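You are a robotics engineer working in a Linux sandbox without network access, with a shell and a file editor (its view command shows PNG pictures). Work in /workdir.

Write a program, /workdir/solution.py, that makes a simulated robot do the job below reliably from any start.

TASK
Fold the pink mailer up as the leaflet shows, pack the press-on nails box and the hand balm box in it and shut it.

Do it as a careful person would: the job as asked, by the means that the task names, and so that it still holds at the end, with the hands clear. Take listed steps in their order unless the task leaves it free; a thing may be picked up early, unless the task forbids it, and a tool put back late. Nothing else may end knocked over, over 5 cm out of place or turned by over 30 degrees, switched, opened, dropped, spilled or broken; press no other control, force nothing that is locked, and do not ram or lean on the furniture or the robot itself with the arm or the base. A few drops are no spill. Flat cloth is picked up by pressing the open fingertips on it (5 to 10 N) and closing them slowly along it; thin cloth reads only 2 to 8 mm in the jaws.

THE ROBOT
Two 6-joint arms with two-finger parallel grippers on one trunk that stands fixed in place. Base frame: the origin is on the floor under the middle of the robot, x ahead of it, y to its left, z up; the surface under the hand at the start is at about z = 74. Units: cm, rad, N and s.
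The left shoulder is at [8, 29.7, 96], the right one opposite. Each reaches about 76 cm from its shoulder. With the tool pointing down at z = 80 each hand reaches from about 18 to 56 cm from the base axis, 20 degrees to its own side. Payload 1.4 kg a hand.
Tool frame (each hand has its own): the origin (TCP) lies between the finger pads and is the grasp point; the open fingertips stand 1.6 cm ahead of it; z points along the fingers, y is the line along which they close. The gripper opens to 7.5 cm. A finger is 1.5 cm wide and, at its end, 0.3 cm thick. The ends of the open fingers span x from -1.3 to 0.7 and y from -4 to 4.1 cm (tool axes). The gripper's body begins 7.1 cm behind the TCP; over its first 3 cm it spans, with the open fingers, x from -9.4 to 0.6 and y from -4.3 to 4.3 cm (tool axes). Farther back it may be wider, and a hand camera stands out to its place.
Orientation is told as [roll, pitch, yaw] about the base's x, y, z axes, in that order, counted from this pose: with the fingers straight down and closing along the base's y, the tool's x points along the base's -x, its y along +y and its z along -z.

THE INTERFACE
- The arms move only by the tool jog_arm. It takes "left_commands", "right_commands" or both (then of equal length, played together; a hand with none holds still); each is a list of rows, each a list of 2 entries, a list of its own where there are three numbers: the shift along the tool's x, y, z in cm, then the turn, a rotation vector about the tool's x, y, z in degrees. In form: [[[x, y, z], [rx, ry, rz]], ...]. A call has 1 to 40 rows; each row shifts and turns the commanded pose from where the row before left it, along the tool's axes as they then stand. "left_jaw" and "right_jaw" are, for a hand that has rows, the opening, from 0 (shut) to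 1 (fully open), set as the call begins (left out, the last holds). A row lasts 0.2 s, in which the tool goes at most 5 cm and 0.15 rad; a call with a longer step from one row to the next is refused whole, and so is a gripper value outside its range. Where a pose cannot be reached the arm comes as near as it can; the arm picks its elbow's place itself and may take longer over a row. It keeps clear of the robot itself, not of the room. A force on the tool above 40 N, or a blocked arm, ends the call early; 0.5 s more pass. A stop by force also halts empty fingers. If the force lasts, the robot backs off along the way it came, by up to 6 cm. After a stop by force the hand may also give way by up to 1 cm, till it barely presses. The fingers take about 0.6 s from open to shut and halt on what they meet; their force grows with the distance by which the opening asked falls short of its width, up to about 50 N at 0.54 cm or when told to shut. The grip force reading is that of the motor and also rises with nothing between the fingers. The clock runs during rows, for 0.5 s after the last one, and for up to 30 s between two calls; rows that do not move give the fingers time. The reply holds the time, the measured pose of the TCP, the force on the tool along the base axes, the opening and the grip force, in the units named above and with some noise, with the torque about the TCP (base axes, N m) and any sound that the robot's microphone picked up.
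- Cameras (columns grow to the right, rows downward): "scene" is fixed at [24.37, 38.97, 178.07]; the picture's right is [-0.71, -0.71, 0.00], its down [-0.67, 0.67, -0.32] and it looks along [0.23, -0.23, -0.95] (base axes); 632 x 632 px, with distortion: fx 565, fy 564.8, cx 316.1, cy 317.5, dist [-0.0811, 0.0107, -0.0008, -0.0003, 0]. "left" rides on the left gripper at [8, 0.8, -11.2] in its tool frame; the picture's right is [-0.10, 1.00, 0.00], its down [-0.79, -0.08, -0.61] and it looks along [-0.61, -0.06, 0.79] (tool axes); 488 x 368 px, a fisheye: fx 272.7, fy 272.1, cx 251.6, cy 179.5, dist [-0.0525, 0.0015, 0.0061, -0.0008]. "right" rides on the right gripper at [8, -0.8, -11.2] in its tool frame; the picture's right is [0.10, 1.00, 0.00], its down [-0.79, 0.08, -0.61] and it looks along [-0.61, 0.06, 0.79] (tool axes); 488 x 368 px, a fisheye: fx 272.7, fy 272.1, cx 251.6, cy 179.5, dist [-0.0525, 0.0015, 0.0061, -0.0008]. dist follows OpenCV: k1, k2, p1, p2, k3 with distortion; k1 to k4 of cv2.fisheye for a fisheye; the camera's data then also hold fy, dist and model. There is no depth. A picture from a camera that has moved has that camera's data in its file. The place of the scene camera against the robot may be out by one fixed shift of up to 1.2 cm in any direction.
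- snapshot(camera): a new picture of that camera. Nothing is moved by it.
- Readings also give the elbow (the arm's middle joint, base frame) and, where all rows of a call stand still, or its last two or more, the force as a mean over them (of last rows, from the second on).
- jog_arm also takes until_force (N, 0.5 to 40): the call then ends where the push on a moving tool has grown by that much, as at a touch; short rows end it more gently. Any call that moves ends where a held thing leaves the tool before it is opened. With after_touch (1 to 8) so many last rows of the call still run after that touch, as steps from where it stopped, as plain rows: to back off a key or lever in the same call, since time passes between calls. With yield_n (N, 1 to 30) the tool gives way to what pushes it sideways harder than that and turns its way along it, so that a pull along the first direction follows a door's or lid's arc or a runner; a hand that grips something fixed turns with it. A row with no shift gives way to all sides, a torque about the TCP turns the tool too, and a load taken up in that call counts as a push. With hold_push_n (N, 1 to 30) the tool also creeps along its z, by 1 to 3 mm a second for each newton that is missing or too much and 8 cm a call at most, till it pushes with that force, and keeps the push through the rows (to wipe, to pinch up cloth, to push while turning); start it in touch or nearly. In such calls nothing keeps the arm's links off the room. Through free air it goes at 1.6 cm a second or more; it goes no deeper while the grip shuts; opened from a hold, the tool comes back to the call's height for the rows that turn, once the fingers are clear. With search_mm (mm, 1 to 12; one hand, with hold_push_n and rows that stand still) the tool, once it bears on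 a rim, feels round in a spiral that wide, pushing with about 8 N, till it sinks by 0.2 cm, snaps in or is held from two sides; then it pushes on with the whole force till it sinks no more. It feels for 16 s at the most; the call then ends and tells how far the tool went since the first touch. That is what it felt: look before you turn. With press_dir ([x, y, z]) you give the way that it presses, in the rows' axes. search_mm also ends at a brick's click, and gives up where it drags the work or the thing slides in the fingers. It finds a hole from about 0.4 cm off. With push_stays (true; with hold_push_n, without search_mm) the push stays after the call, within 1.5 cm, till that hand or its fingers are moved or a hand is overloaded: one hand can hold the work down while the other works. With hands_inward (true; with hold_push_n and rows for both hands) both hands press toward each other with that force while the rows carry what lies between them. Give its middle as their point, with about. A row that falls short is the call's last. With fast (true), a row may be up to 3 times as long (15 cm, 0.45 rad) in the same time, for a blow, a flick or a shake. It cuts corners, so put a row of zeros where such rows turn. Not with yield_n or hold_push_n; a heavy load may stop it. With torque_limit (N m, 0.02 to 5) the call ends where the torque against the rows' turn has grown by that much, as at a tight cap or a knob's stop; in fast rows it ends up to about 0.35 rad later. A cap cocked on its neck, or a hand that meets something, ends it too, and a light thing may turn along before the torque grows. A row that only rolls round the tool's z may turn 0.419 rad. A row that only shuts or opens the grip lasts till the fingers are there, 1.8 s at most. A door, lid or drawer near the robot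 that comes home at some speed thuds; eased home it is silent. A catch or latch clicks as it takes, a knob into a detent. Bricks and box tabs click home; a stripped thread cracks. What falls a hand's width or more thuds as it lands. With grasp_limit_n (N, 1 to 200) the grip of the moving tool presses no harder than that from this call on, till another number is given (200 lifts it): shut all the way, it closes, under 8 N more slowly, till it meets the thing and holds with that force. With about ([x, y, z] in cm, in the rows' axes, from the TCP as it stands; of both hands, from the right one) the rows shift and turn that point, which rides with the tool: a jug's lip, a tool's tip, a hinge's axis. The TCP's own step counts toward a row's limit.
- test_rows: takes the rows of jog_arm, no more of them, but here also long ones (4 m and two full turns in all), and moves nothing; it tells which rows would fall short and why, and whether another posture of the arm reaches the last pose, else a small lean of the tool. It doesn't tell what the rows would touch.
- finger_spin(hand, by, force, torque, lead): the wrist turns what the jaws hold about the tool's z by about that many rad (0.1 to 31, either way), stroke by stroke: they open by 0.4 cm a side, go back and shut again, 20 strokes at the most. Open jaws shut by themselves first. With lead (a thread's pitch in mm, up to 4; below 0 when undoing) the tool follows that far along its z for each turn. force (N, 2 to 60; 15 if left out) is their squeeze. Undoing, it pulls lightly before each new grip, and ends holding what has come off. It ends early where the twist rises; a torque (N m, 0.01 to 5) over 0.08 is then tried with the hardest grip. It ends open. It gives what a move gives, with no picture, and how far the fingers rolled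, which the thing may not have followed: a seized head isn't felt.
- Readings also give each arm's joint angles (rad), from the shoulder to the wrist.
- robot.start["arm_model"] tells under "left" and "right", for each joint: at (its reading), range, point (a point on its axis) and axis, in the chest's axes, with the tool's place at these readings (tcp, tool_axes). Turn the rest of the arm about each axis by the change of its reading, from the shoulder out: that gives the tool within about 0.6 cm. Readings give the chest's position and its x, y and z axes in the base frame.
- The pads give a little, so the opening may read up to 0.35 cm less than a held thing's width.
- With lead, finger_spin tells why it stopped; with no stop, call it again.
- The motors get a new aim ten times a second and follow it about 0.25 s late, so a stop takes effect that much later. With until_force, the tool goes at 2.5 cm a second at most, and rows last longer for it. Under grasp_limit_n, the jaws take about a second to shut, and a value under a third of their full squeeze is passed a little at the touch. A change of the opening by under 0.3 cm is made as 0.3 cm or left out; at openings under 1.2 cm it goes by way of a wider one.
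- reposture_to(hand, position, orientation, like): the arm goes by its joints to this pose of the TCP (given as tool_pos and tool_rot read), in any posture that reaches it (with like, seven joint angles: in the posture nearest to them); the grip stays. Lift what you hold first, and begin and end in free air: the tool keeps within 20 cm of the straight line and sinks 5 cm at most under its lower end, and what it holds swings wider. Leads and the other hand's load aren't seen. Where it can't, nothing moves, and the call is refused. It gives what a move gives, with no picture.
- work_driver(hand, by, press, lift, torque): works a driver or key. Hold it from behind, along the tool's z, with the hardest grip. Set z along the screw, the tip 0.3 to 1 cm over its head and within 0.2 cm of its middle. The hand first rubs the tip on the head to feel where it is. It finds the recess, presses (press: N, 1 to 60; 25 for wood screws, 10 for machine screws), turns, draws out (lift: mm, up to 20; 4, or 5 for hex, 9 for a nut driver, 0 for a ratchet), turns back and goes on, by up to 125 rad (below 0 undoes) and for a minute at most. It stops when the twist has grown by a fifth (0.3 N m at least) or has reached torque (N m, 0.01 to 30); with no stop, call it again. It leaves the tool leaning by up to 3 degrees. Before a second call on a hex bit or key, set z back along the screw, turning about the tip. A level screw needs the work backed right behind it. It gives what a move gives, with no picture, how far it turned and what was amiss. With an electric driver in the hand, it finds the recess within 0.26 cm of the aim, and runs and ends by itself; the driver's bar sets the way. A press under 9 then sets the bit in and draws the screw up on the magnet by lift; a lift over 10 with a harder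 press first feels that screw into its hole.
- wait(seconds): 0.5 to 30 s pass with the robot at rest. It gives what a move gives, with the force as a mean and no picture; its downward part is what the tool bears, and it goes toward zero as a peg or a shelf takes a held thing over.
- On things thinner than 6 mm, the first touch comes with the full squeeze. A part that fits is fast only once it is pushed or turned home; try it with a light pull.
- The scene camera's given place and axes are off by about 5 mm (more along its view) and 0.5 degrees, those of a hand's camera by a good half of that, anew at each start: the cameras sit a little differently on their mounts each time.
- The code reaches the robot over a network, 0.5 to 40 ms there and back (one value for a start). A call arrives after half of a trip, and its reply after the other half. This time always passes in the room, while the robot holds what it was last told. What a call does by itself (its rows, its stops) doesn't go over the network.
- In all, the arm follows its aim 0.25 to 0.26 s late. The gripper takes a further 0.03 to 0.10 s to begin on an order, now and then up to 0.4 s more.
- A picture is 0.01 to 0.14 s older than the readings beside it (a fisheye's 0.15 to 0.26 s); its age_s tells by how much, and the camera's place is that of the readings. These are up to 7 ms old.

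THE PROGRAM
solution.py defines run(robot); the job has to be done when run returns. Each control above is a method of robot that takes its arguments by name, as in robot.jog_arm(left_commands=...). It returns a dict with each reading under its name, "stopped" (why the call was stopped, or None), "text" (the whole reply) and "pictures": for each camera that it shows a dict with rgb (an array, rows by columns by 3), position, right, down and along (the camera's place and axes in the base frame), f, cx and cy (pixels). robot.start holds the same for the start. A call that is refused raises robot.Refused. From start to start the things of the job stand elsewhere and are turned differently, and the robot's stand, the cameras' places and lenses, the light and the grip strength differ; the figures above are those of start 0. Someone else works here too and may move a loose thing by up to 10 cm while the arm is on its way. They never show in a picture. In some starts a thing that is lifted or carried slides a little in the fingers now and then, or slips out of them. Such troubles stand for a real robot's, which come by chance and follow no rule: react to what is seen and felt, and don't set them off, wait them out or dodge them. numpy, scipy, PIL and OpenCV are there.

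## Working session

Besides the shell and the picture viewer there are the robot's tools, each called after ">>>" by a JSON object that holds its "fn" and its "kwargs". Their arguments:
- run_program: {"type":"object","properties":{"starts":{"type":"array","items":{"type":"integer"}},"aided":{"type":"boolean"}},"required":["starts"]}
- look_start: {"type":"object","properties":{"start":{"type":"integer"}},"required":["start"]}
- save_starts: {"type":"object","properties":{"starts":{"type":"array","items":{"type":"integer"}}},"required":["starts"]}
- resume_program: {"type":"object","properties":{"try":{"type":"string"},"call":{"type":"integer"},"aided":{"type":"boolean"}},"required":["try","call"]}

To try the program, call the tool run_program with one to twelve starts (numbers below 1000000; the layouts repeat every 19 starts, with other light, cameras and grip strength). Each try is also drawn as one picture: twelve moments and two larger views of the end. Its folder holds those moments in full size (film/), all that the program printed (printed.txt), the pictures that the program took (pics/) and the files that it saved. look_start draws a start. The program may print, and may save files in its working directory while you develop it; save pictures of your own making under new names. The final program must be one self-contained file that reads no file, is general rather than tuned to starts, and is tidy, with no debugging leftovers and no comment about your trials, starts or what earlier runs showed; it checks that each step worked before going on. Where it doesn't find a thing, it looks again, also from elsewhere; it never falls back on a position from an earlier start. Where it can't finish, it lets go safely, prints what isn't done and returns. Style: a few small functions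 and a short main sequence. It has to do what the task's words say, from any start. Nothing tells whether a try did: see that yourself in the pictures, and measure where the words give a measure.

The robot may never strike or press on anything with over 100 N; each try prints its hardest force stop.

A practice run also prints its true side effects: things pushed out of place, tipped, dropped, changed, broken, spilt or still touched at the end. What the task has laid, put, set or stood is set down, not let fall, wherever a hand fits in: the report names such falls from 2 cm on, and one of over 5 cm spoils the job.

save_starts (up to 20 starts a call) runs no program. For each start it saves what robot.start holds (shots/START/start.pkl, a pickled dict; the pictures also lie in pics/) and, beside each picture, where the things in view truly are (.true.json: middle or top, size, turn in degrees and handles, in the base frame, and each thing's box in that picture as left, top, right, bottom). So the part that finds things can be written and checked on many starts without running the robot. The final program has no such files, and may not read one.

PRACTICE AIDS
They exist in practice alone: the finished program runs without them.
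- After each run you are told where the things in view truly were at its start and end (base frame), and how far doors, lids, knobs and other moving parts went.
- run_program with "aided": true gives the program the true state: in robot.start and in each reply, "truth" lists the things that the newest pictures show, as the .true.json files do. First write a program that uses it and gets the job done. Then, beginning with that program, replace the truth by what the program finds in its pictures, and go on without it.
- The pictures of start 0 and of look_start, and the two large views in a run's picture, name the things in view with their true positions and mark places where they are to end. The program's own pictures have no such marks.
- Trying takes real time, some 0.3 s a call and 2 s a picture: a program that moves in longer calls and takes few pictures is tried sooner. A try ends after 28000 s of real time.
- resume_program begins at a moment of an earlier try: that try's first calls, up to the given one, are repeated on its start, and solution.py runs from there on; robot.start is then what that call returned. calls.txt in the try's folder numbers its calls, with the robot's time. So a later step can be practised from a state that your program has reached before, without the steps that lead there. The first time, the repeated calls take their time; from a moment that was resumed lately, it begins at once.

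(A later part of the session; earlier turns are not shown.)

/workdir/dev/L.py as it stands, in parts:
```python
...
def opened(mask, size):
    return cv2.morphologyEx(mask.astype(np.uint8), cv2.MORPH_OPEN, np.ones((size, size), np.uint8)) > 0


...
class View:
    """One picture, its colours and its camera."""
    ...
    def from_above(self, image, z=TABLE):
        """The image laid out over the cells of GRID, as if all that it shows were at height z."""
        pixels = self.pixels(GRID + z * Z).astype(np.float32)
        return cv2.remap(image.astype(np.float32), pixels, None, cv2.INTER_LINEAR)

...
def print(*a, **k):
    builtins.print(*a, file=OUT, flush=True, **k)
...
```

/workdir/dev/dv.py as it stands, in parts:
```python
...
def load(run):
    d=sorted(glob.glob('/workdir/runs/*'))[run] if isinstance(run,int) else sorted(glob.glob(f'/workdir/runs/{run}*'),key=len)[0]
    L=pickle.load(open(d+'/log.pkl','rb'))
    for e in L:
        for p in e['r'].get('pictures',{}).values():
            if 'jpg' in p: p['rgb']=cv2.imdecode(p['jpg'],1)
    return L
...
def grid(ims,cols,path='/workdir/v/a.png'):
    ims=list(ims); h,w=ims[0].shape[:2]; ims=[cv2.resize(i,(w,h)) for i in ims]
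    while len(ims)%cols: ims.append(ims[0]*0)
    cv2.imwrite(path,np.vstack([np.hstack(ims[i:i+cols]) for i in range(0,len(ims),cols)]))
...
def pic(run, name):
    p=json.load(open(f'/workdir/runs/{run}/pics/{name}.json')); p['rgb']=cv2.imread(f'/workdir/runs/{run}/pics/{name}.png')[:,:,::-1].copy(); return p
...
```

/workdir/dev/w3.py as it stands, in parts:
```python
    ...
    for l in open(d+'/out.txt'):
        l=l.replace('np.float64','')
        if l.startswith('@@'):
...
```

>>> {"fn": "run_program", "kwargs": {"starts": [70,201,124,50015,48,257], "aided": true}}

```text
start 70: the program ran to its end; ended at 8 s after 10 calls; force stops 0; side effects: none; picture: runs/081_start70/film.png
truly, at the start (base frame, cm): pink mailer middle [25.3, 19.0, 74.1], turned -73.0 degrees; press-on nails box middle [43.3, -13.6, 75.6], turned -115.0 degrees; pink mailer inside top [25.6, 19.1, 74.3], turned -73.0 degrees; hand balm box middle [51.8, -17.5, 75.6], turned -115.0 degrees; guest towel middle [23.6, -44.0, 76.1], its own corners [[19.2, -39.2, 74.3], [25.2, -45.5, 74.6], [31.5, -54.0, 74.6], [28.8, -33.4, 74.5]], 35% lying open; pink mailer back wall middle [33.5, 21.5, 74.1], turned to -0.0 degrees (shut 90.0, open 0.0); pink mailer right outer wall middle [28.8, 7.3, 74.1], turned to -0.0 degrees (shut 90.0, open 0.0); pink mailer right back ear middle [36.6, 10.4, 74.1], turned to 0.0 degrees (shut 90.0, open 0.0); pink mailer right wall top middle [29.7, 4.2, 74.1], turned to 0.0 degrees (shut 90.0, open 0.0); pink mailer front wall middle [17.1, 16.5, 74.1], turned to 0.0 degrees (shut 90.0, open 0.0); pink mailer right front ear middle [20.5, 5.6, 74.1], turned to -0.0 degrees (shut 90.0, open 0.0); pink mailer lid middle [41.5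, 23.9, 74.1], turned to -0.0 degrees (shut 90.0, open 0.0); pink mailer right inner wall middle [30.7, 1.1, 74.1], turned to 0.0 degrees (shut 90.0, open 0.0); pink mailer right lid wing middle [44.6, 14.0, 74.1], turned to 0.0 degrees (shut 90.0, open 0.0); pink mailer left back ear middle [30.0, 32.4, 74.1], turned to 0.0 degrees (shut 90.0, open 0.0); pink mailer left outer wall middle [21.7, 30.7, 74.1], turned to -0.0 degrees (shut 90.0, open 0.0)
truly, at the end (base frame, cm): pink mailer middle [25.3, 19.0, 74.1], turned -73.0 degrees; press-on nails box middle [43.3, -13.6, 75.6], turned -115.0 degrees; pink mailer inside top [25.6, 19.1, 74.3], turned -73.0 degrees; hand balm box middle [51.8, -17.5, 75.6], turned -115.0 degrees; guest towel middle [23.6, -44.0, 76.1], its own corners [[19.2, -39.2, 74.3], [25.2, -45.5, 74.6], [31.5, -54.0, 74.6], [28.8, -33.4, 74.5]], 35% lying open; pink mailer back wall middle [33.5, 21.5, 74.1], turned to -0.0 degrees (shut 90.0, open 0.0); pink mailer right back ear middle [36.6, 10.4, 74.1], turned to 0.0 degrees (shut 90.0, open 0.0); pink mailer right outer wall middle [28.8, 7.3, 74.1], turned to -0.0 degrees (shut 90.0, open 0.0); pink mailer lid middle [41.5, 23.9, 74.1], turned to -0.0 degrees (shut 90.0, open 0.0); pink mailer front wall middle [17.1, 16.5, 74.1], turned to 0.0 degrees (shut 90.0, open 0.0); pink mailer right wall top middle [29.7, 4.2, 74.1], turned to 0.0 degrees (shut 90.0, open 0.0); pink mailer left back ear middle [30.0, 32.4, 74.1], turned to 0.0 degrees (shut 90.0, open 0.0); pink mailer right lid wing middle [44.6, 14.0, 74.1], turned to 0.0 degrees (shut 90.0, open 0.0); pink mailer left outer wall middle [21.7, 30.7, 74.1], turned to -0.0 degrees (shut 90.0, open 0.0); pink mailer right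 front ear middle [20.5, 5.6, 74.1], turned to -0.0 degrees (shut 90.0, open 0.0); pink mailer right inner wall middle [30.7, 1.1, 74.1], turned to 0.0 degrees (shut 90.0, open 0.0)
truly, parts that move: pink mailer back wall turns from 90 (shut) to 0 (open) degrees: -0 at the start, -0 to -0 on the way, -0 at the end; pink mailer right outer wall turns from 90 (shut) to 0 (open) degrees: -0 at the start, -0 to -0 on the way, -0 at the end; pink mailer right back ear turns from 90 (shut) to 0 (open) degrees: 0 at the start, 0 to 0 on the way, 0 at the end; pink mailer right wall top turns from 90 (shut) to 0 (open) degrees: 0 at the start, 0 to 0 on the way, 0 at the end; pink mailer front wall turns from 90 (shut) to 0 (open) degrees: 0 at the start, 0 to 0 on the way, 0 at the end; pink mailer right front ear turns from 90 (shut) to 0 (open) degrees: -0 at the start, -0 to -0 on the way, -0 at the end; pink mailer lid turns from 90 (shut) to 0 (open) degrees: -0 at the start, -0 to -0 on the way, -0 at the end; pink mailer right inner wall turns from 90 (shut) to 0 (open) degrees: 0 at the start, 0 to 0 on the way, 0 at the end

start 201: the program ran to its end; ended at 4 s after 6 calls; force stops 0; side effects: none; picture: runs/081_start201/film.png
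truly, at the start (base frame, cm): pink mailer middle [29.3, 7.1, 74.1], turned -67.0 degrees; press-on nails box middle [42.4, -19.4, 75.6], turned -154.0 degrees; pink mailer inside top [29.7, 7.3, 74.3], turned -67.0 degrees; hand balm box middle [46.5, -27.8, 75.6], turned -154.0 degrees; pink mailer back wall middle [37.2, 10.5, 74.1], turned to -0.0 degrees (shut 90.0, open 0.0); order board middle [44.4, -23.5, 74.4], turned -154.0 degrees; pink mailer front wall middle [21.5, 3.8, 74.1], turned to 0.0 degrees (shut 90.0, open 0.0); pink mailer right inner wall middle [36.7, -10.0, 74.1], turned to 0.0 degrees (shut 90.0, open 0.0); pink mailer right outer wall middle [34.1, -4.1, 74.1], turned to -0.0 degrees (shut 90.0, open 0.0); pink mailer right back ear middle [41.6, -0.1, 74.1], turned to 0.0 degrees (shut 90.0, open 0.0); pink mailer left outer wall middle [24.5, 18.4, 74.1], turned to -0.0 degrees (shut 90.0, open 0.0); pink mailer left back ear middle [32.5, 21.0, 74.1], turned to 0.0 degrees (shut 90.0, open 0.0); pink mailer lid middle [44.9, 13.8, 74.1], turned to -0.0 degrees (shut 90.0, open 0.0); pink mailer right wall top middle [35.4, -7.1, 74.1], turned to 0.0 degrees (shut 90.0, open 0.0); pink mailer right front ear middle [26.1, -6.7, 74.1], turned to -0.0 degrees (shut 90.0, open 0.0); pink mailer left wall top middle [23.2, 21.4, 74.1], turned to 0.0 degrees (shut 90.0, open 0.0)
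truly, at the end (base frame, cm): pink mailer middle [29.3, 7.1, 74.1], turned -67.0 degrees; press-on nails box middle [42.4, -19.4, 75.6], turned -154.0 degrees; pink mailer inside top [29.7, 7.3, 74.3], turned -67.0 degrees; hand balm box middle [46.5, -27.8, 75.6], turned -154.0 degrees; guest towel middle [23.6, -49.0, 76.1], its own corners [[19.2, -44.2, 74.3], [25.2, -50.5, 74.6], [31.5, -59.0, 74.6], [28.8, -38.4, 74.5]], 35% lying open; staff t-shirt middle [30.6, 63.8, 79.0], its own corners (two of the hem, then the upper outer ends) [[34.9, 73.8, 74.6], [33.1, 70.5, 74.5], [26.6, 73.5, 77.5], [28.1, 73.5, 74.8]], the middle of its top edge [28.4, 58.0, 82.2], 12% lying open; wash tub middle [30.0, 63.5, 78.0], turned 0.0 degrees; pink mailer left inner wall middle [21.9, 24.3, 74.1], turned to 0.0 degrees (shut 90.0, open 0.0); pink mailer left wall top middle [23.2, 21.4, 74.1], turned to 0.0 degrees (shut 90.0, open 0.0); pink mailer left back ear middle [32.5, 21.0, 74.1], turned to 0.0 degrees (shut 90.0, open 0.0); pink mailer left outer wall middle [24.5, 18.4, 74.1], turned to -0.0 degrees (shut 90.0, open 0.0); pink mailer left lid wing middle [40.9, 23.4, 74.1], turned to 0.0 degrees (shut 90.0, open 0.0); order board middle [44.4, -23.5, 74.4], turned -154.0 degrees; pink mailer left front ear middle [17.0, 14.4, 74.1], turned to -0.0 degrees (shut 90.0, open 0.0)
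truly, parts that move: pink mailer back wall turns from 90 (shut) to 0 (open) degrees: -0 at the start, -0 to -0 on the way, -0 at the end; pink mailer front wall turns from 90 (shut) to 0 (open) degrees: 0 at the start, 0 to 0 on the way, 0 at the end; pink mailer right inner wall turns from 90 (shut) to 0 (open) degrees: 0 at the start, 0 to 0 on the way, 0 at the end; pink mailer right outer wall turns from 90 (shut) to 0 (open) degrees: -0 at the start, -0 to -0 on the way, -0 at the end; pink mailer right back ear turns from 90 (shut) to 0 (open) degrees: 0 at the start, 0 to 0 on the way, 0 at the end; pink mailer left outer wall turns from 90 (shut) to 0 (open) degrees: -0 at the start, -0 to -0 on the way, -0 at the end; pink mailer left back ear turns from 90 (shut) to 0 (open) degrees: 0 at the start, 0 to 0 on the way, 0 at the end; pink mailer lid turns from 90 (shut) to 0 (open) degrees: -0 at the start, -0 to -0 on the way, -0 at the end

start 124: the program ran to its end; ended at 8 s after 10 calls; force stops 0; side effects: none; picture: runs/081_start124/film.png
truly, at the start (base frame, cm): pink mailer middle [23.1, 21.4, 74.1], turned -75.0 degrees; press-on nails box middle [42.0, -9.3, 75.6], turned -92.0 degrees; pink mailer inside top [23.5, 21.5, 74.3], turned -75.0 degrees; hand balm box middle [51.3, -9.6, 75.6], turned -92.0 degrees; guest towel middle [23.6, -39.0, 76.1], its own corners [[19.2, -34.2, 74.3], [25.2, -40.5, 74.6], [31.5, -49.0, 74.6], [28.8, -28.4, 74.5]], 35% lying open; pink mailer back wall middle [31.3, 23.7, 74.1], turned to -0.0 degrees (shut 90.0, open 0.0); pink mailer lid middle [39.4, 25.9, 74.1], turned to -0.0 degrees (shut 90.0, open 0.0); pink mailer right back ear middle [34.2, 12.5, 74.1], turned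 to 0.0 degrees (shut 90.0, open 0.0); pink mailer left back ear middle [28.2, 34.7, 74.1], turned to 0.0 degrees (shut 90.0, open 0.0); pink mailer right lid wing middle [42.2, 15.9, 74.1], turned to 0.0 degrees (shut 90.0, open 0.0); pink mailer left lid wing middle [36.8, 35.9, 74.1], turned to 0.0 degrees (shut 90.0, open 0.0); pink mailer right outer wall middle [26.3, 9.6, 74.1], turned to -0.0 degrees (shut 90.0, open 0.0); pink mailer left outer wall middle [19.8, 33.2, 74.1], turned to -0.0 degrees (shut 90.0, open 0.0); pink mailer tuck flap middle [47.2, 28.0, 74.1], turned to -0.0 degrees (shut 90.0, open 0.0); pink mailer front wall middle [14.9, 19.1, 74.1], turned to 0.0 degrees (shut 90.0, open 0.0); pink mailer right wall top middle [27.2, 6.5, 74.1], turned to 0.0 degrees (shut 90.0, open 0.0)
truly, at the end (base frame, cm): pink mailer middle [23.1, 21.4, 74.1], turned -75.0 degrees; press-on nails box middle [42.0, -9.3, 75.6], turned -92.0 degrees; pink mailer inside top [23.5, 21.5, 74.3], turned -75.0 degrees; hand balm box middle [51.3, -9.6, 75.6], turned -92.0 degrees; guest towel middle [23.6, -39.0, 76.1], its own corners [[19.2, -34.2, 74.3], [25.2, -40.5, 74.6], [31.5, -49.0, 74.6], [28.8, -28.4, 74.5]], 35% lying open; pink mailer back wall middle [31.3, 23.7, 74.1], turned to -0.0 degrees (shut 90.0, open 0.0); pink mailer right back ear middle [34.2, 12.5, 74.1], turned to 0.0 degrees (shut 90.0, open 0.0); pink mailer right outer wall middle [26.3, 9.6, 74.1], turned to -0.0 degrees (shut 90.0, open 0.0); pink mailer right wall top middle [27.2, 6.5, 74.1], turned to 0.0 degrees (shut 90.0, open 0.0); pink mailer right lid wing middle [42.2, 15.9, 74.1], turned to 0.0 degrees (shut 90.0, open 0.0); pink mailer lid middle [39.4, 25.9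, 74.1], turned to -0.0 degrees (shut 90.0, open 0.0); pink mailer right inner wall middle [28.0, 3.4, 74.1], turned to 0.0 degrees (shut 90.0, open 0.0); pink mailer front wall middle [14.9, 19.1, 74.1], turned to 0.0 degrees (shut 90.0, open 0.0); pink mailer right front ear middle [18.0, 8.1, 74.1], turned to -0.0 degrees (shut 90.0, open 0.0); pink mailer left back ear middle [28.2, 34.7, 74.1], turned to 0.0 degrees (shut 90.0, open 0.0); pink mailer left outer wall middle [19.8, 33.2, 74.1], turned to -0.0 degrees (shut 90.0, open 0.0)
truly, parts that move: pink mailer back wall turns from 90 (shut) to 0 (open) degrees: -0 at the start, -0 to -0 on the way, -0 at the end; pink mailer lid turns from 90 (shut) to 0 (open) degrees: -0 at the start, -0 to -0 on the way, -0 at the end; pink mailer right back ear turns from 90 (shut) to 0 (open) degrees: 0 at the start, 0 to 0 on the way, 0 at the end; pink mailer left back ear turns from 90 (shut) to 0 (open) degrees: 0 at the start, 0 to 0 on the way, 0 at the end; pink mailer right lid wing turns from 90 (shut) to 0 (open) degrees: 0 at the start, 0 to 0 on the way, 0 at the end; pink mailer left lid wing turns from 90 (shut) to 0 (open) degrees: 0 at the start, 0 to 0 on the way, 0 at the end; pink mailer right outer wall turns from 90 (shut) to 0 (open) degrees: -0 at the start, -0 to -0 on the way, -0 at the end; pink mailer left outer wall turns from 90 (shut) to 0 (open) degrees: -0 at the start, -0 to -0 on the way, -0 at the end

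start 50015: the program ran to its end; ended at 3 s after 6 calls; force stops 0; side effects: none; picture: runs/081_start50015/film.png
truly, at the start (base frame, cm): pink mailer middle [37.1, 5.5, 74.1], turned -66.0 degrees; press-on nails box middle [49.1, -24.0, 75.6], turned 175.0 degrees; pink mailer inside top [37.5, 5.7, 74.3], turned -66.0 degrees; hand balm box middle [48.3, -33.3, 75.6], turned 175.0 degrees; guest towel middle [28.6, -54.0, 76.1], its own corners [[24.2, -49.2, 74.3], [30.2, -55.5, 74.6], [36.5, -64.0, 74.6], [33.8, -43.4, 74.5]], 35% lying open; pink mailer front wall middle [29.3, 2.0, 74.1], turned to 0.0 degrees (shut 90.0, open 0.0); pink mailer left front ear middle [24.7, 12.6, 74.1], turned to -0.0 degrees (shut 90.0, open 0.0); pink mailer left outer wall middle [32.1, 16.7, 74.1], turned to -0.0 degrees (shut 90.0, open 0.0); pink mailer right front ear middle [34.1, -8.4, 74.1], turned to -0.0 degrees (shut 90.0, open 0.0); pink mailer left wall top middle [30.8, 19.7, 74.1], turned to 0.0 degrees (shut 90.0, open 0.0); pink mailer right outer wall middle [42.1, -5.7, 74.1], turned to -0.0 degrees (shut 90.0, open 0.0); pink mailer back wall middle [44.9, 9.0, 74.1], turned to -0.0 degrees (shut 90.0, open 0.0); pink mailer left inner wall middle [29.5, 22.6, 74.1], turned to 0.0 degrees (shut 90.0, open 0.0); pink mailer left back ear middle [40.1, 19.4, 74.1], turned to 0.0 degrees (shut 90.0, open 0.0); pink mailer right wall top middle [43.4, -8.6, 74.1], turned to 0.0 degrees (shut 90.0, open 0.0); pink mailer right back ear middle [49.5, -1.5, 74.1], turned to 0.0 degrees (shut 90.0, open 0.0)
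truly, at the end (base frame, cm): pink mailer middle [37.1, 5.5, 74.1], turned -66.0 degrees; press-on nails box middle [49.1, -24.0, 75.6], turned 175.0 degrees; pink mailer inside top [37.5, 5.7, 74.3], turned -66.0 degrees; hand balm box middle [48.3, -33.3, 75.6], turned 175.0 degrees; guest towel middle [28.6, -54.0, 76.1], its own corners [[24.2, -49.2, 74.3], [30.2, -55.5, 74.6], [36.5, -64.0, 74.6], [33.8, -43.4, 74.5]], 35% lying open; staff t-shirt middle [35.6, 58.8, 79.0], its own corners (two of the hem, then the upper outer ends) [[39.9, 68.8, 74.6], [38.1, 65.5, 74.5], [31.6, 68.5, 77.5], [33.1, 68.5, 74.8]], the middle of its top edge [33.4, 53.0, 82.2], 12% lying open; wash tub middle [35.0, 58.5, 78.0], turned 0.0 degrees; pink mailer left inner wall middle [29.5, 22.6, 74.1], turned to 0.0 degrees (shut 90.0, open 0.0); pink mailer left wall top middle [30.8, 19.7, 74.1], turned to 0.0 degrees (shut 90.0, open 0.0); order board middle [48.7, -28.5, 74.4], turned 175.0 degrees; pink mailer left outer wall middle [32.1, 16.7, 74.1], turned to -0.0 degrees (shut 90.0, open 0.0); pink mailer left back ear middle [40.1, 19.4, 74.1], turned to 0.0 degrees (shut 90.0, open 0.0)
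truly, parts that move: pink mailer front wall turns from 90 (shut) to 0 (open) degrees: 0 at the start, 0 to 0 on the way, 0 at the end; pink mailer left front ear turns from 90 (shut) to 0 (open) degrees: -0 at the start, -0 to -0 on the way, -0 at the end; pink mailer left outer wall turns from 90 (shut) to 0 (open) degrees: -0 at the start, -0 to -0 on the way, -0 at the end; pink mailer right front ear turns from 90 (shut) to 0 (open) degrees: -0 at the start, -0 to -0 on the way, -0 at the end; pink mailer left wall top turns from 90 (shut) to 0 (open) degrees: 0 at the start, 0 to 0 on the way, 0 at the end; pink mailer right outer wall turns from 90 (shut) to 0 (open) degrees: -0 at the start, -0 to -0 on the way, -0 at the end; pink mailer back wall turns from 90 (shut) to 0 (open) degrees: -0 at the start, -0 to -0 on the way, -0 at the end; pink mailer left inner wall turns from 90 (shut) to 0 (open) degrees: 0 at the start, 0 to 0 on the way, 0 at the end

start 48: the program ran to its end; ended at 3 s after 6 calls; force stops 0; side effects: none; picture: runs/081_start48/film.png
truly, at the start (base frame, cm): pink mailer middle [23.1, 21.4, 74.1], turned -75.0 degrees; press-on nails box middle [42.0, -9.3, 75.6], turned -92.0 degrees; pink mailer inside top [23.5, 21.5, 74.3], turned -75.0 degrees; hand balm box middle [51.3, -9.6, 75.6], turned -92.0 degrees; guest towel middle [23.6, -39.0, 76.1], its own corners [[19.2, -34.2, 74.3], [25.2, -40.5, 74.6], [31.5, -49.0, 74.6], [28.8, -28.4, 74.5]], 35% lying open; pink mailer back wall middle [31.3, 23.7, 74.1], turned to -0.0 degrees (shut 90.0, open 0.0); pink mailer lid middle [39.4, 25.9, 74.1], turned to -0.0 degrees (shut 90.0, open 0.0); pink mailer left lid wing middle [36.8, 35.9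, 74.1], turned to 0.0 degrees (shut 90.0, open 0.0); pink mailer left back ear middle [28.2, 34.7, 74.1], turned to 0.0 degrees (shut 90.0, open 0.0); pink mailer tuck flap middle [47.2, 28.0, 74.1], turned to -0.0 degrees (shut 90.0, open 0.0); pink mailer right lid wing middle [42.2, 15.9, 74.1], turned to 0.0 degrees (shut 90.0, open 0.0); pink mailer right back ear middle [34.2, 12.5, 74.1], turned to 0.0 degrees (shut 90.0, open 0.0); pink mailer left outer wall middle [19.8, 33.2, 74.1], turned to -0.0 degrees (shut 90.0, open 0.0); pink mailer left wall top middle [19.0, 36.3, 74.1], turned to 0.0 degrees (shut 90.0, open 0.0); pink mailer right outer wall middle [26.3, 9.6, 74.1], turned to -0.0 degrees (shut 90.0, open 0.0); pink mailer left inner wall middle [18.1, 39.4, 74.1], turned to 0.0 degrees (shut 90.0, open 0.0)
truly, at the end (base frame, cm): pink mailer middle [23.1, 21.4, 74.1], turned -75.0 degrees; press-on nails box middle [42.0, -9.3, 75.6], turned -92.0 degrees; pink mailer inside top [23.5, 21.5, 74.3], turned -75.0 degrees; hand balm box middle [51.3, -9.6, 75.6], turned -92.0 degrees; guest towel middle [23.6, -39.0, 76.1], its own corners [[19.2, -34.2, 74.3], [25.2, -40.5, 74.6], [31.5, -49.0, 74.6], [28.8, -28.4, 74.5]], 35% lying open; pink mailer left inner wall middle [18.1, 39.4, 74.1], turned to 0.0 degrees (shut 90.0, open 0.0); pink mailer left wall top middle [19.0, 36.3, 74.1], turned to 0.0 degrees (shut 90.0, open 0.0); pink mailer left back ear middle [28.2, 34.7, 74.1], turned to 0.0 degrees (shut 90.0, open 0.0); pink mailer left outer wall middle [19.8, 33.2, 74.1], turned to -0.0 degrees (shut 90.0, open 0.0); staff t-shirt middle [30.6, 73.8, 79.0], its own corners (two of the hem, then the upper outer ends) [[34.9,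 83.8, 74.6], [33.1, 80.5, 74.5], [26.6, 83.5, 77.5], [28.1, 83.5, 74.8]], the middle of its top edge [28.4, 68.0, 82.2], 12% lying open; pink mailer left lid wing middle [36.8, 35.9, 74.1], turned to 0.0 degrees (shut 90.0, open 0.0); wash tub middle [30.0, 73.5, 78.0], turned 0.0 degrees; pink mailer left front ear middle [11.9, 30.2, 74.1], turned to -0.0 degrees (shut 90.0, open 0.0); pink mailer back wall middle [31.3, 23.7, 74.1], turned to -0.0 degrees (shut 90.0, open 0.0); pink mailer lid middle [39.4, 25.9, 74.1], turned to -0.0 degrees (shut 90.0, open 0.0); pink mailer front wall middle [14.9, 19.1, 74.1], turned to 0.0 degrees (shut 90.0, open 0.0)
truly, parts that move: pink mailer back wall turns from 90 (shut) to 0 (open) degrees: -0 at the start, -0 to -0 on the way, -0 at the end; pink mailer lid turns from 90 (shut) to 0 (open) degrees: -0 at the start, -0 to -0 on the way, -0 at the end; pink mailer left lid wing turns from 90 (shut) to 0 (open) degrees: 0 at the start, 0 to 0 on the way, 0 at the end; pink mailer left back ear turns from 90 (shut) to 0 (open) degrees: 0 at the start, 0 to 0 on the way, 0 at the end; pink mailer tuck flap turns from 90 (shut) to 0 (open) degrees: -0 at the start, -0 to -0 on the way, -0 at the end; pink mailer right lid wing turns from 90 (shut) to 0 (open) degrees: 0 at the start, 0 to 0 on the way, 0 at the end; pink mailer right back ear turns from 90 (shut) to 0 (open) degrees: 0 at the start, 0 to 0 on the way, 0 at the end; pink mailer left outer wall turns from 90 (shut) to 0 (open) degrees: -0 at the start, -0 to -0 on the way, -0 at the end

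start 257: the program ran to its end; ended at 3 s after 6 calls; force stops 0; side effects: none; picture: runs/081_start257/film.png
truly, at the start (base frame, cm): pink mailer middle [23.1, 21.4, 74.1], turned -75.0 degrees; press-on nails box middle [42.0, -9.3, 75.6], turned -92.0 degrees; pink mailer inside top [23.5, 21.5, 74.3], turned -75.0 degrees; hand balm box middle [51.3, -9.6, 75.6], turned -92.0 degrees; guest towel middle [23.6, -39.0, 76.1], its own corners [[19.2, -34.2, 74.3], [25.2, -40.5, 74.6], [31.5, -49.0, 74.6], [28.8, -28.4, 74.5]], 35% lying open; pink mailer back wall middle [31.3, 23.7, 74.1], turned to -0.0 degrees (shut 90.0, open 0.0); pink mailer left back ear middle [28.2, 34.7, 74.1], turned to 0.0 degrees (shut 90.0, open 0.0); pink mailer left outer wall middle [19.8, 33.2, 74.1], turned to -0.0 degrees (shut 90.0, open 0.0); pink mailer lid middle [39.4, 25.9, 74.1], turned to -0.0 degrees (shut 90.0, open 0.0); pink mailer left lid wing middle [36.8, 35.9, 74.1], turned to 0.0 degrees (shut 90.0, open 0.0); pink mailer left wall top middle [19.0, 36.3, 74.1], turned to 0.0 degrees (shut 90.0, open 0.0); pink mailer left inner wall middle [18.1, 39.4, 74.1], turned to 0.0 degrees (shut 90.0, open 0.0); pink mailer front wall middle [14.9, 19.1, 74.1], turned to 0.0 degrees (shut 90.0, open 0.0); pink mailer right back ear middle [34.2, 12.5, 74.1], turned to 0.0 degrees (shut 90.0, open 0.0); pink mailer right outer wall middle [26.3, 9.6, 74.1], turned to -0.0 degrees (shut 90.0, open 0.0); pink mailer right lid wing middle [42.2, 15.9, 74.1], turned to 0.0 degrees (shut 90.0, open 0.0)
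truly, at the end (base frame, cm): pink mailer middle [23.1, 21.4, 74.1], turned -75.0 degrees; press-on nails box middle [42.0, -9.3, 75.6], turned -92.0 degrees; pink mailer inside top [23.5, 21.5, 74.3], turned -75.0 degrees; hand balm box middle [51.3, -9.6, 75.6], turned -92.0 degrees; guest towel middle [23.6, -39.0, 76.1], its own corners [[19.2, -34.2, 74.3], [25.2, -40.5, 74.6], [31.5, -49.0, 74.6], [28.8, -28.4, 74.5]], 35% lying open; pink mailer left inner wall middle [18.1, 39.4, 74.1], turned to 0.0 degrees (shut 90.0, open 0.0); pink mailer left wall top middle [19.0, 36.3, 74.1], turned to 0.0 degrees (shut 90.0, open 0.0); pink mailer left back ear middle [28.2, 34.7, 74.1], turned to 0.0 degrees (shut 90.0, open 0.0); pink mailer left outer wall middle [19.8, 33.2, 74.1], turned to -0.0 degrees (shut 90.0, open 0.0); staff t-shirt middle [30.6, 73.8, 79.0], its own corners (two of the hem, then the upper outer ends) [[34.9, 83.8, 74.6], [33.1, 80.5, 74.5], [26.6, 83.5, 77.5], [28.1, 83.5, 74.8]], the middle of its top edge [28.4, 68.0, 82.2], 12% lying open; pink mailer left lid wing middle [36.8, 35.9, 74.1], turned to 0.0 degrees (shut 90.0, open 0.0); wash tub middle [30.0, 73.5, 78.0], turned 0.0 degrees; pink mailer back wall middle [31.3, 23.7, 74.1], turned to -0.0 degrees (shut 90.0, open 0.0); pink mailer lid middle [39.4, 25.9, 74.1], turned to -0.0 degrees (shut 90.0, open 0.0); pink mailer front wall middle [14.9, 19.1, 74.1], turned to 0.0 degrees (shut 90.0, open 0.0); pink mailer tuck flap middle [47.2, 28.0, 74.1], turned to -0.0 degrees (shut 90.0, open 0.0)
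truly, parts that move: pink mailer back wall turns from 90 (shut) to 0 (open) degrees: -0 at the start, -0 to -0 on the way, -0 at the end; pink mailer left back ear turns from 90 (shut) to 0 (open) degrees: 0 at the start, 0 to 0 on the way, 0 at the end; pink mailer left outer wall turns from 90 (shut) to 0 (open) degrees: -0 at the start, -0 to -0 on the way, -0 at the end; pink mailer lid turns from 90 (shut) to 0 (open) degrees: -0 at the start, -0 to -0 on the way, -0 at the end; pink mailer left lid wing turns from 90 (shut) to 0 (open) degrees: 0 at the start, 0 to 0 on the way, 0 at the end; pink mailer left wall top turns from 90 (shut) to 0 (open) degrees: 0 at the start, 0 to 0 on the way, 0 at the end; pink mailer left inner wall turns from 90 (shut) to 0 (open) degrees: 0 at the start, 0 to 0 on the way, 0 at the end; pink mailer front wall turns from 90 (shut) to 0 (open) degrees: 0 at the start, 0 to 0 on the way, 0 at the end
```

```bash
cd /workdir/dev; tail -n 2 ../runs/081*/out.txt | grep -v -e '^$' -e DONE | paste - -; cat > q5.py <<'E'
from dv import *
ims=[];tops=[]
for n in (70,201,124,50015,48,257):
    v=View(pic(f'081_start{n}','003_scene')); ims.append(cv2.resize(v.picture['rgb'][:,:,::-1],(320,320)))
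    w=View(pic(f'081_start{n}','000_scene'))
    top=np.stack([v.from_above(v.picture['rgb'][...,k]) for k in (2,1,0)],-1).astype(np.uint8)
    other=opened(v.from_above(~v.masks['wood']&~v.masks['pink']&~w.masks['wood']&~w.masks['pink'])>0.5,4)
    top[other]=top[other]//2+np.array((0,0,127),np.uint8); tops.append(top[80:355])
grid(ims+tops,6)
E
python3 q5.py
```

```text
==> ../runs/081_start124/out.txt <==	21.931294040918 21.14202750478668 -72.88099265253668 (36, 23, -90)
==> ../runs/081_start201/out.txt <==	29.079380799552233 6.634090905590105 -66.70076362047212 (37, 11, -87)
==> ../runs/081_start257/out.txt <==	24.786176916596474 22.865911266183716 -75.03074461496807 (36, 25, -81)
==> ../runs/081_start48/out.txt <==	23.124966821718033 21.01140604444141 -74.7720686417348 (36, 26, -87)
==> ../runs/081_start50015/out.txt <==	37.11041373384269 5.328187762518908 -65.34441518489331 (37, 9, -87)
==> ../runs/081_start70/out.txt <==	25.136926598179606 18.028983612648034 -70.47325100675675 (37, 21, -90)
```

View /workdir/v/a.png

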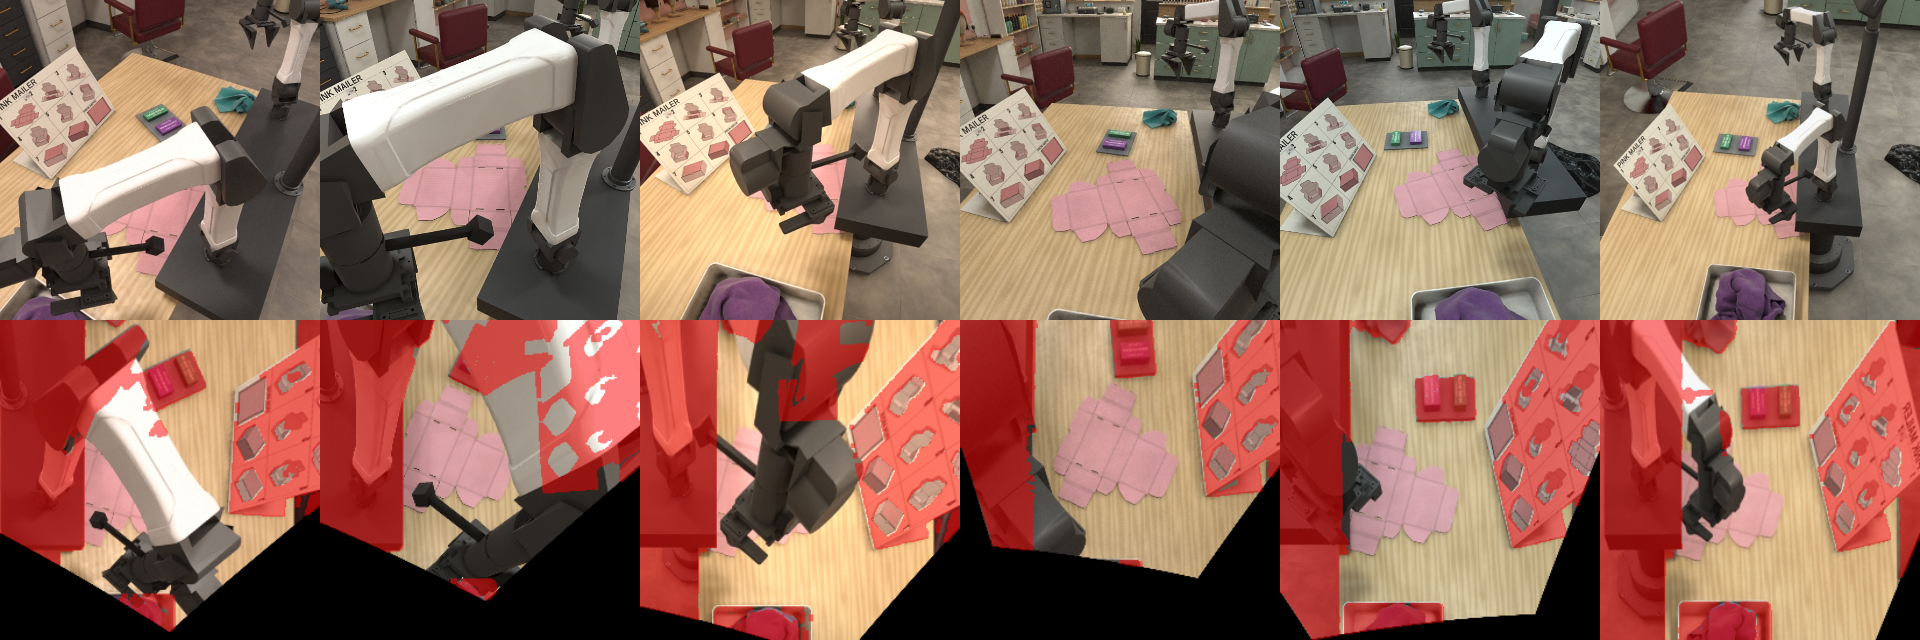

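```bash
cd /workdir/dev; cat > q6.py <<'E'
import pickle,glob,numpy as np
for f in sorted(glob.glob('/workdir/runs/0[5-7]*/log.pkl')):
    try: L=pickle.load(open(f,'rb'))
    except Exception: continue
    if not any('pictures' in e['r'] for e in L[:8]): continue
    last={}; out=[]
    for i,e in enumerate(L):
        for t in e['r'].get('truth') or []:
            if t['name'] in ('pink mailer','press-on nails box','hand balm box','order board'):
                c=np.array(t['centre']); 
                if t['name'] in last:
                    j,o=last[t['name']]; d=np.linalg.norm((c-o)[:2])
                    tags=' '.join(x['tag'] for x in L[j:i+1])
                    if d>(3 if 'mailer' in t['name'] else 1.5) and not any(w in tags for w in ('drag_blank','bring_box','close_lid','carry','settle_blank')): out.append((t['name'][:8],j,i,round(d,1),e['tag'][-22:]))
                last[t['name']]=(i,c)
    if out: print(f.split('/')[-2],out[:3])
E
python3 q6.py | cut -c1-230 | sed 's/np.float64//g'
```

```text
069_start4 [('hand bal', 422, 423, (2.2), 'pack>turn_box>wrapped')]
072_start4 [('hand bal', 398, 399, (2.1), 'pack>turn_box>wrapped')]
```

```bash
cd /workdir/dev; ls ../runs/081_start70/pics | grep json | tr '\n' ' '; cat > q5.py <<'E'
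from dv import *
ims=[];tops=[]
for n,name in ((48,'005_left'),(48,'006_right'),(50015,'005_left'),(50015,'006_right'),(70,'009_left'),(124,'009_left')):
    v=View(pic(f'081_start{n}',name)); ims.append(cv2.resize(v.picture['rgb'][:,:,::-1],(320,280)))
    top=np.stack([v.from_above(v.picture['rgb'][...,k]) for k in (2,1,0)],-1).astype(np.uint8)
    tops.append(top[80:355])
grid(ims+tops,6)
E
python3 q5.py
```

```text
000_left.json 000_right.json 000_scene.json 003_scene.json 007_left.json 008_scene.json 009_left.json 010_right.json 
```

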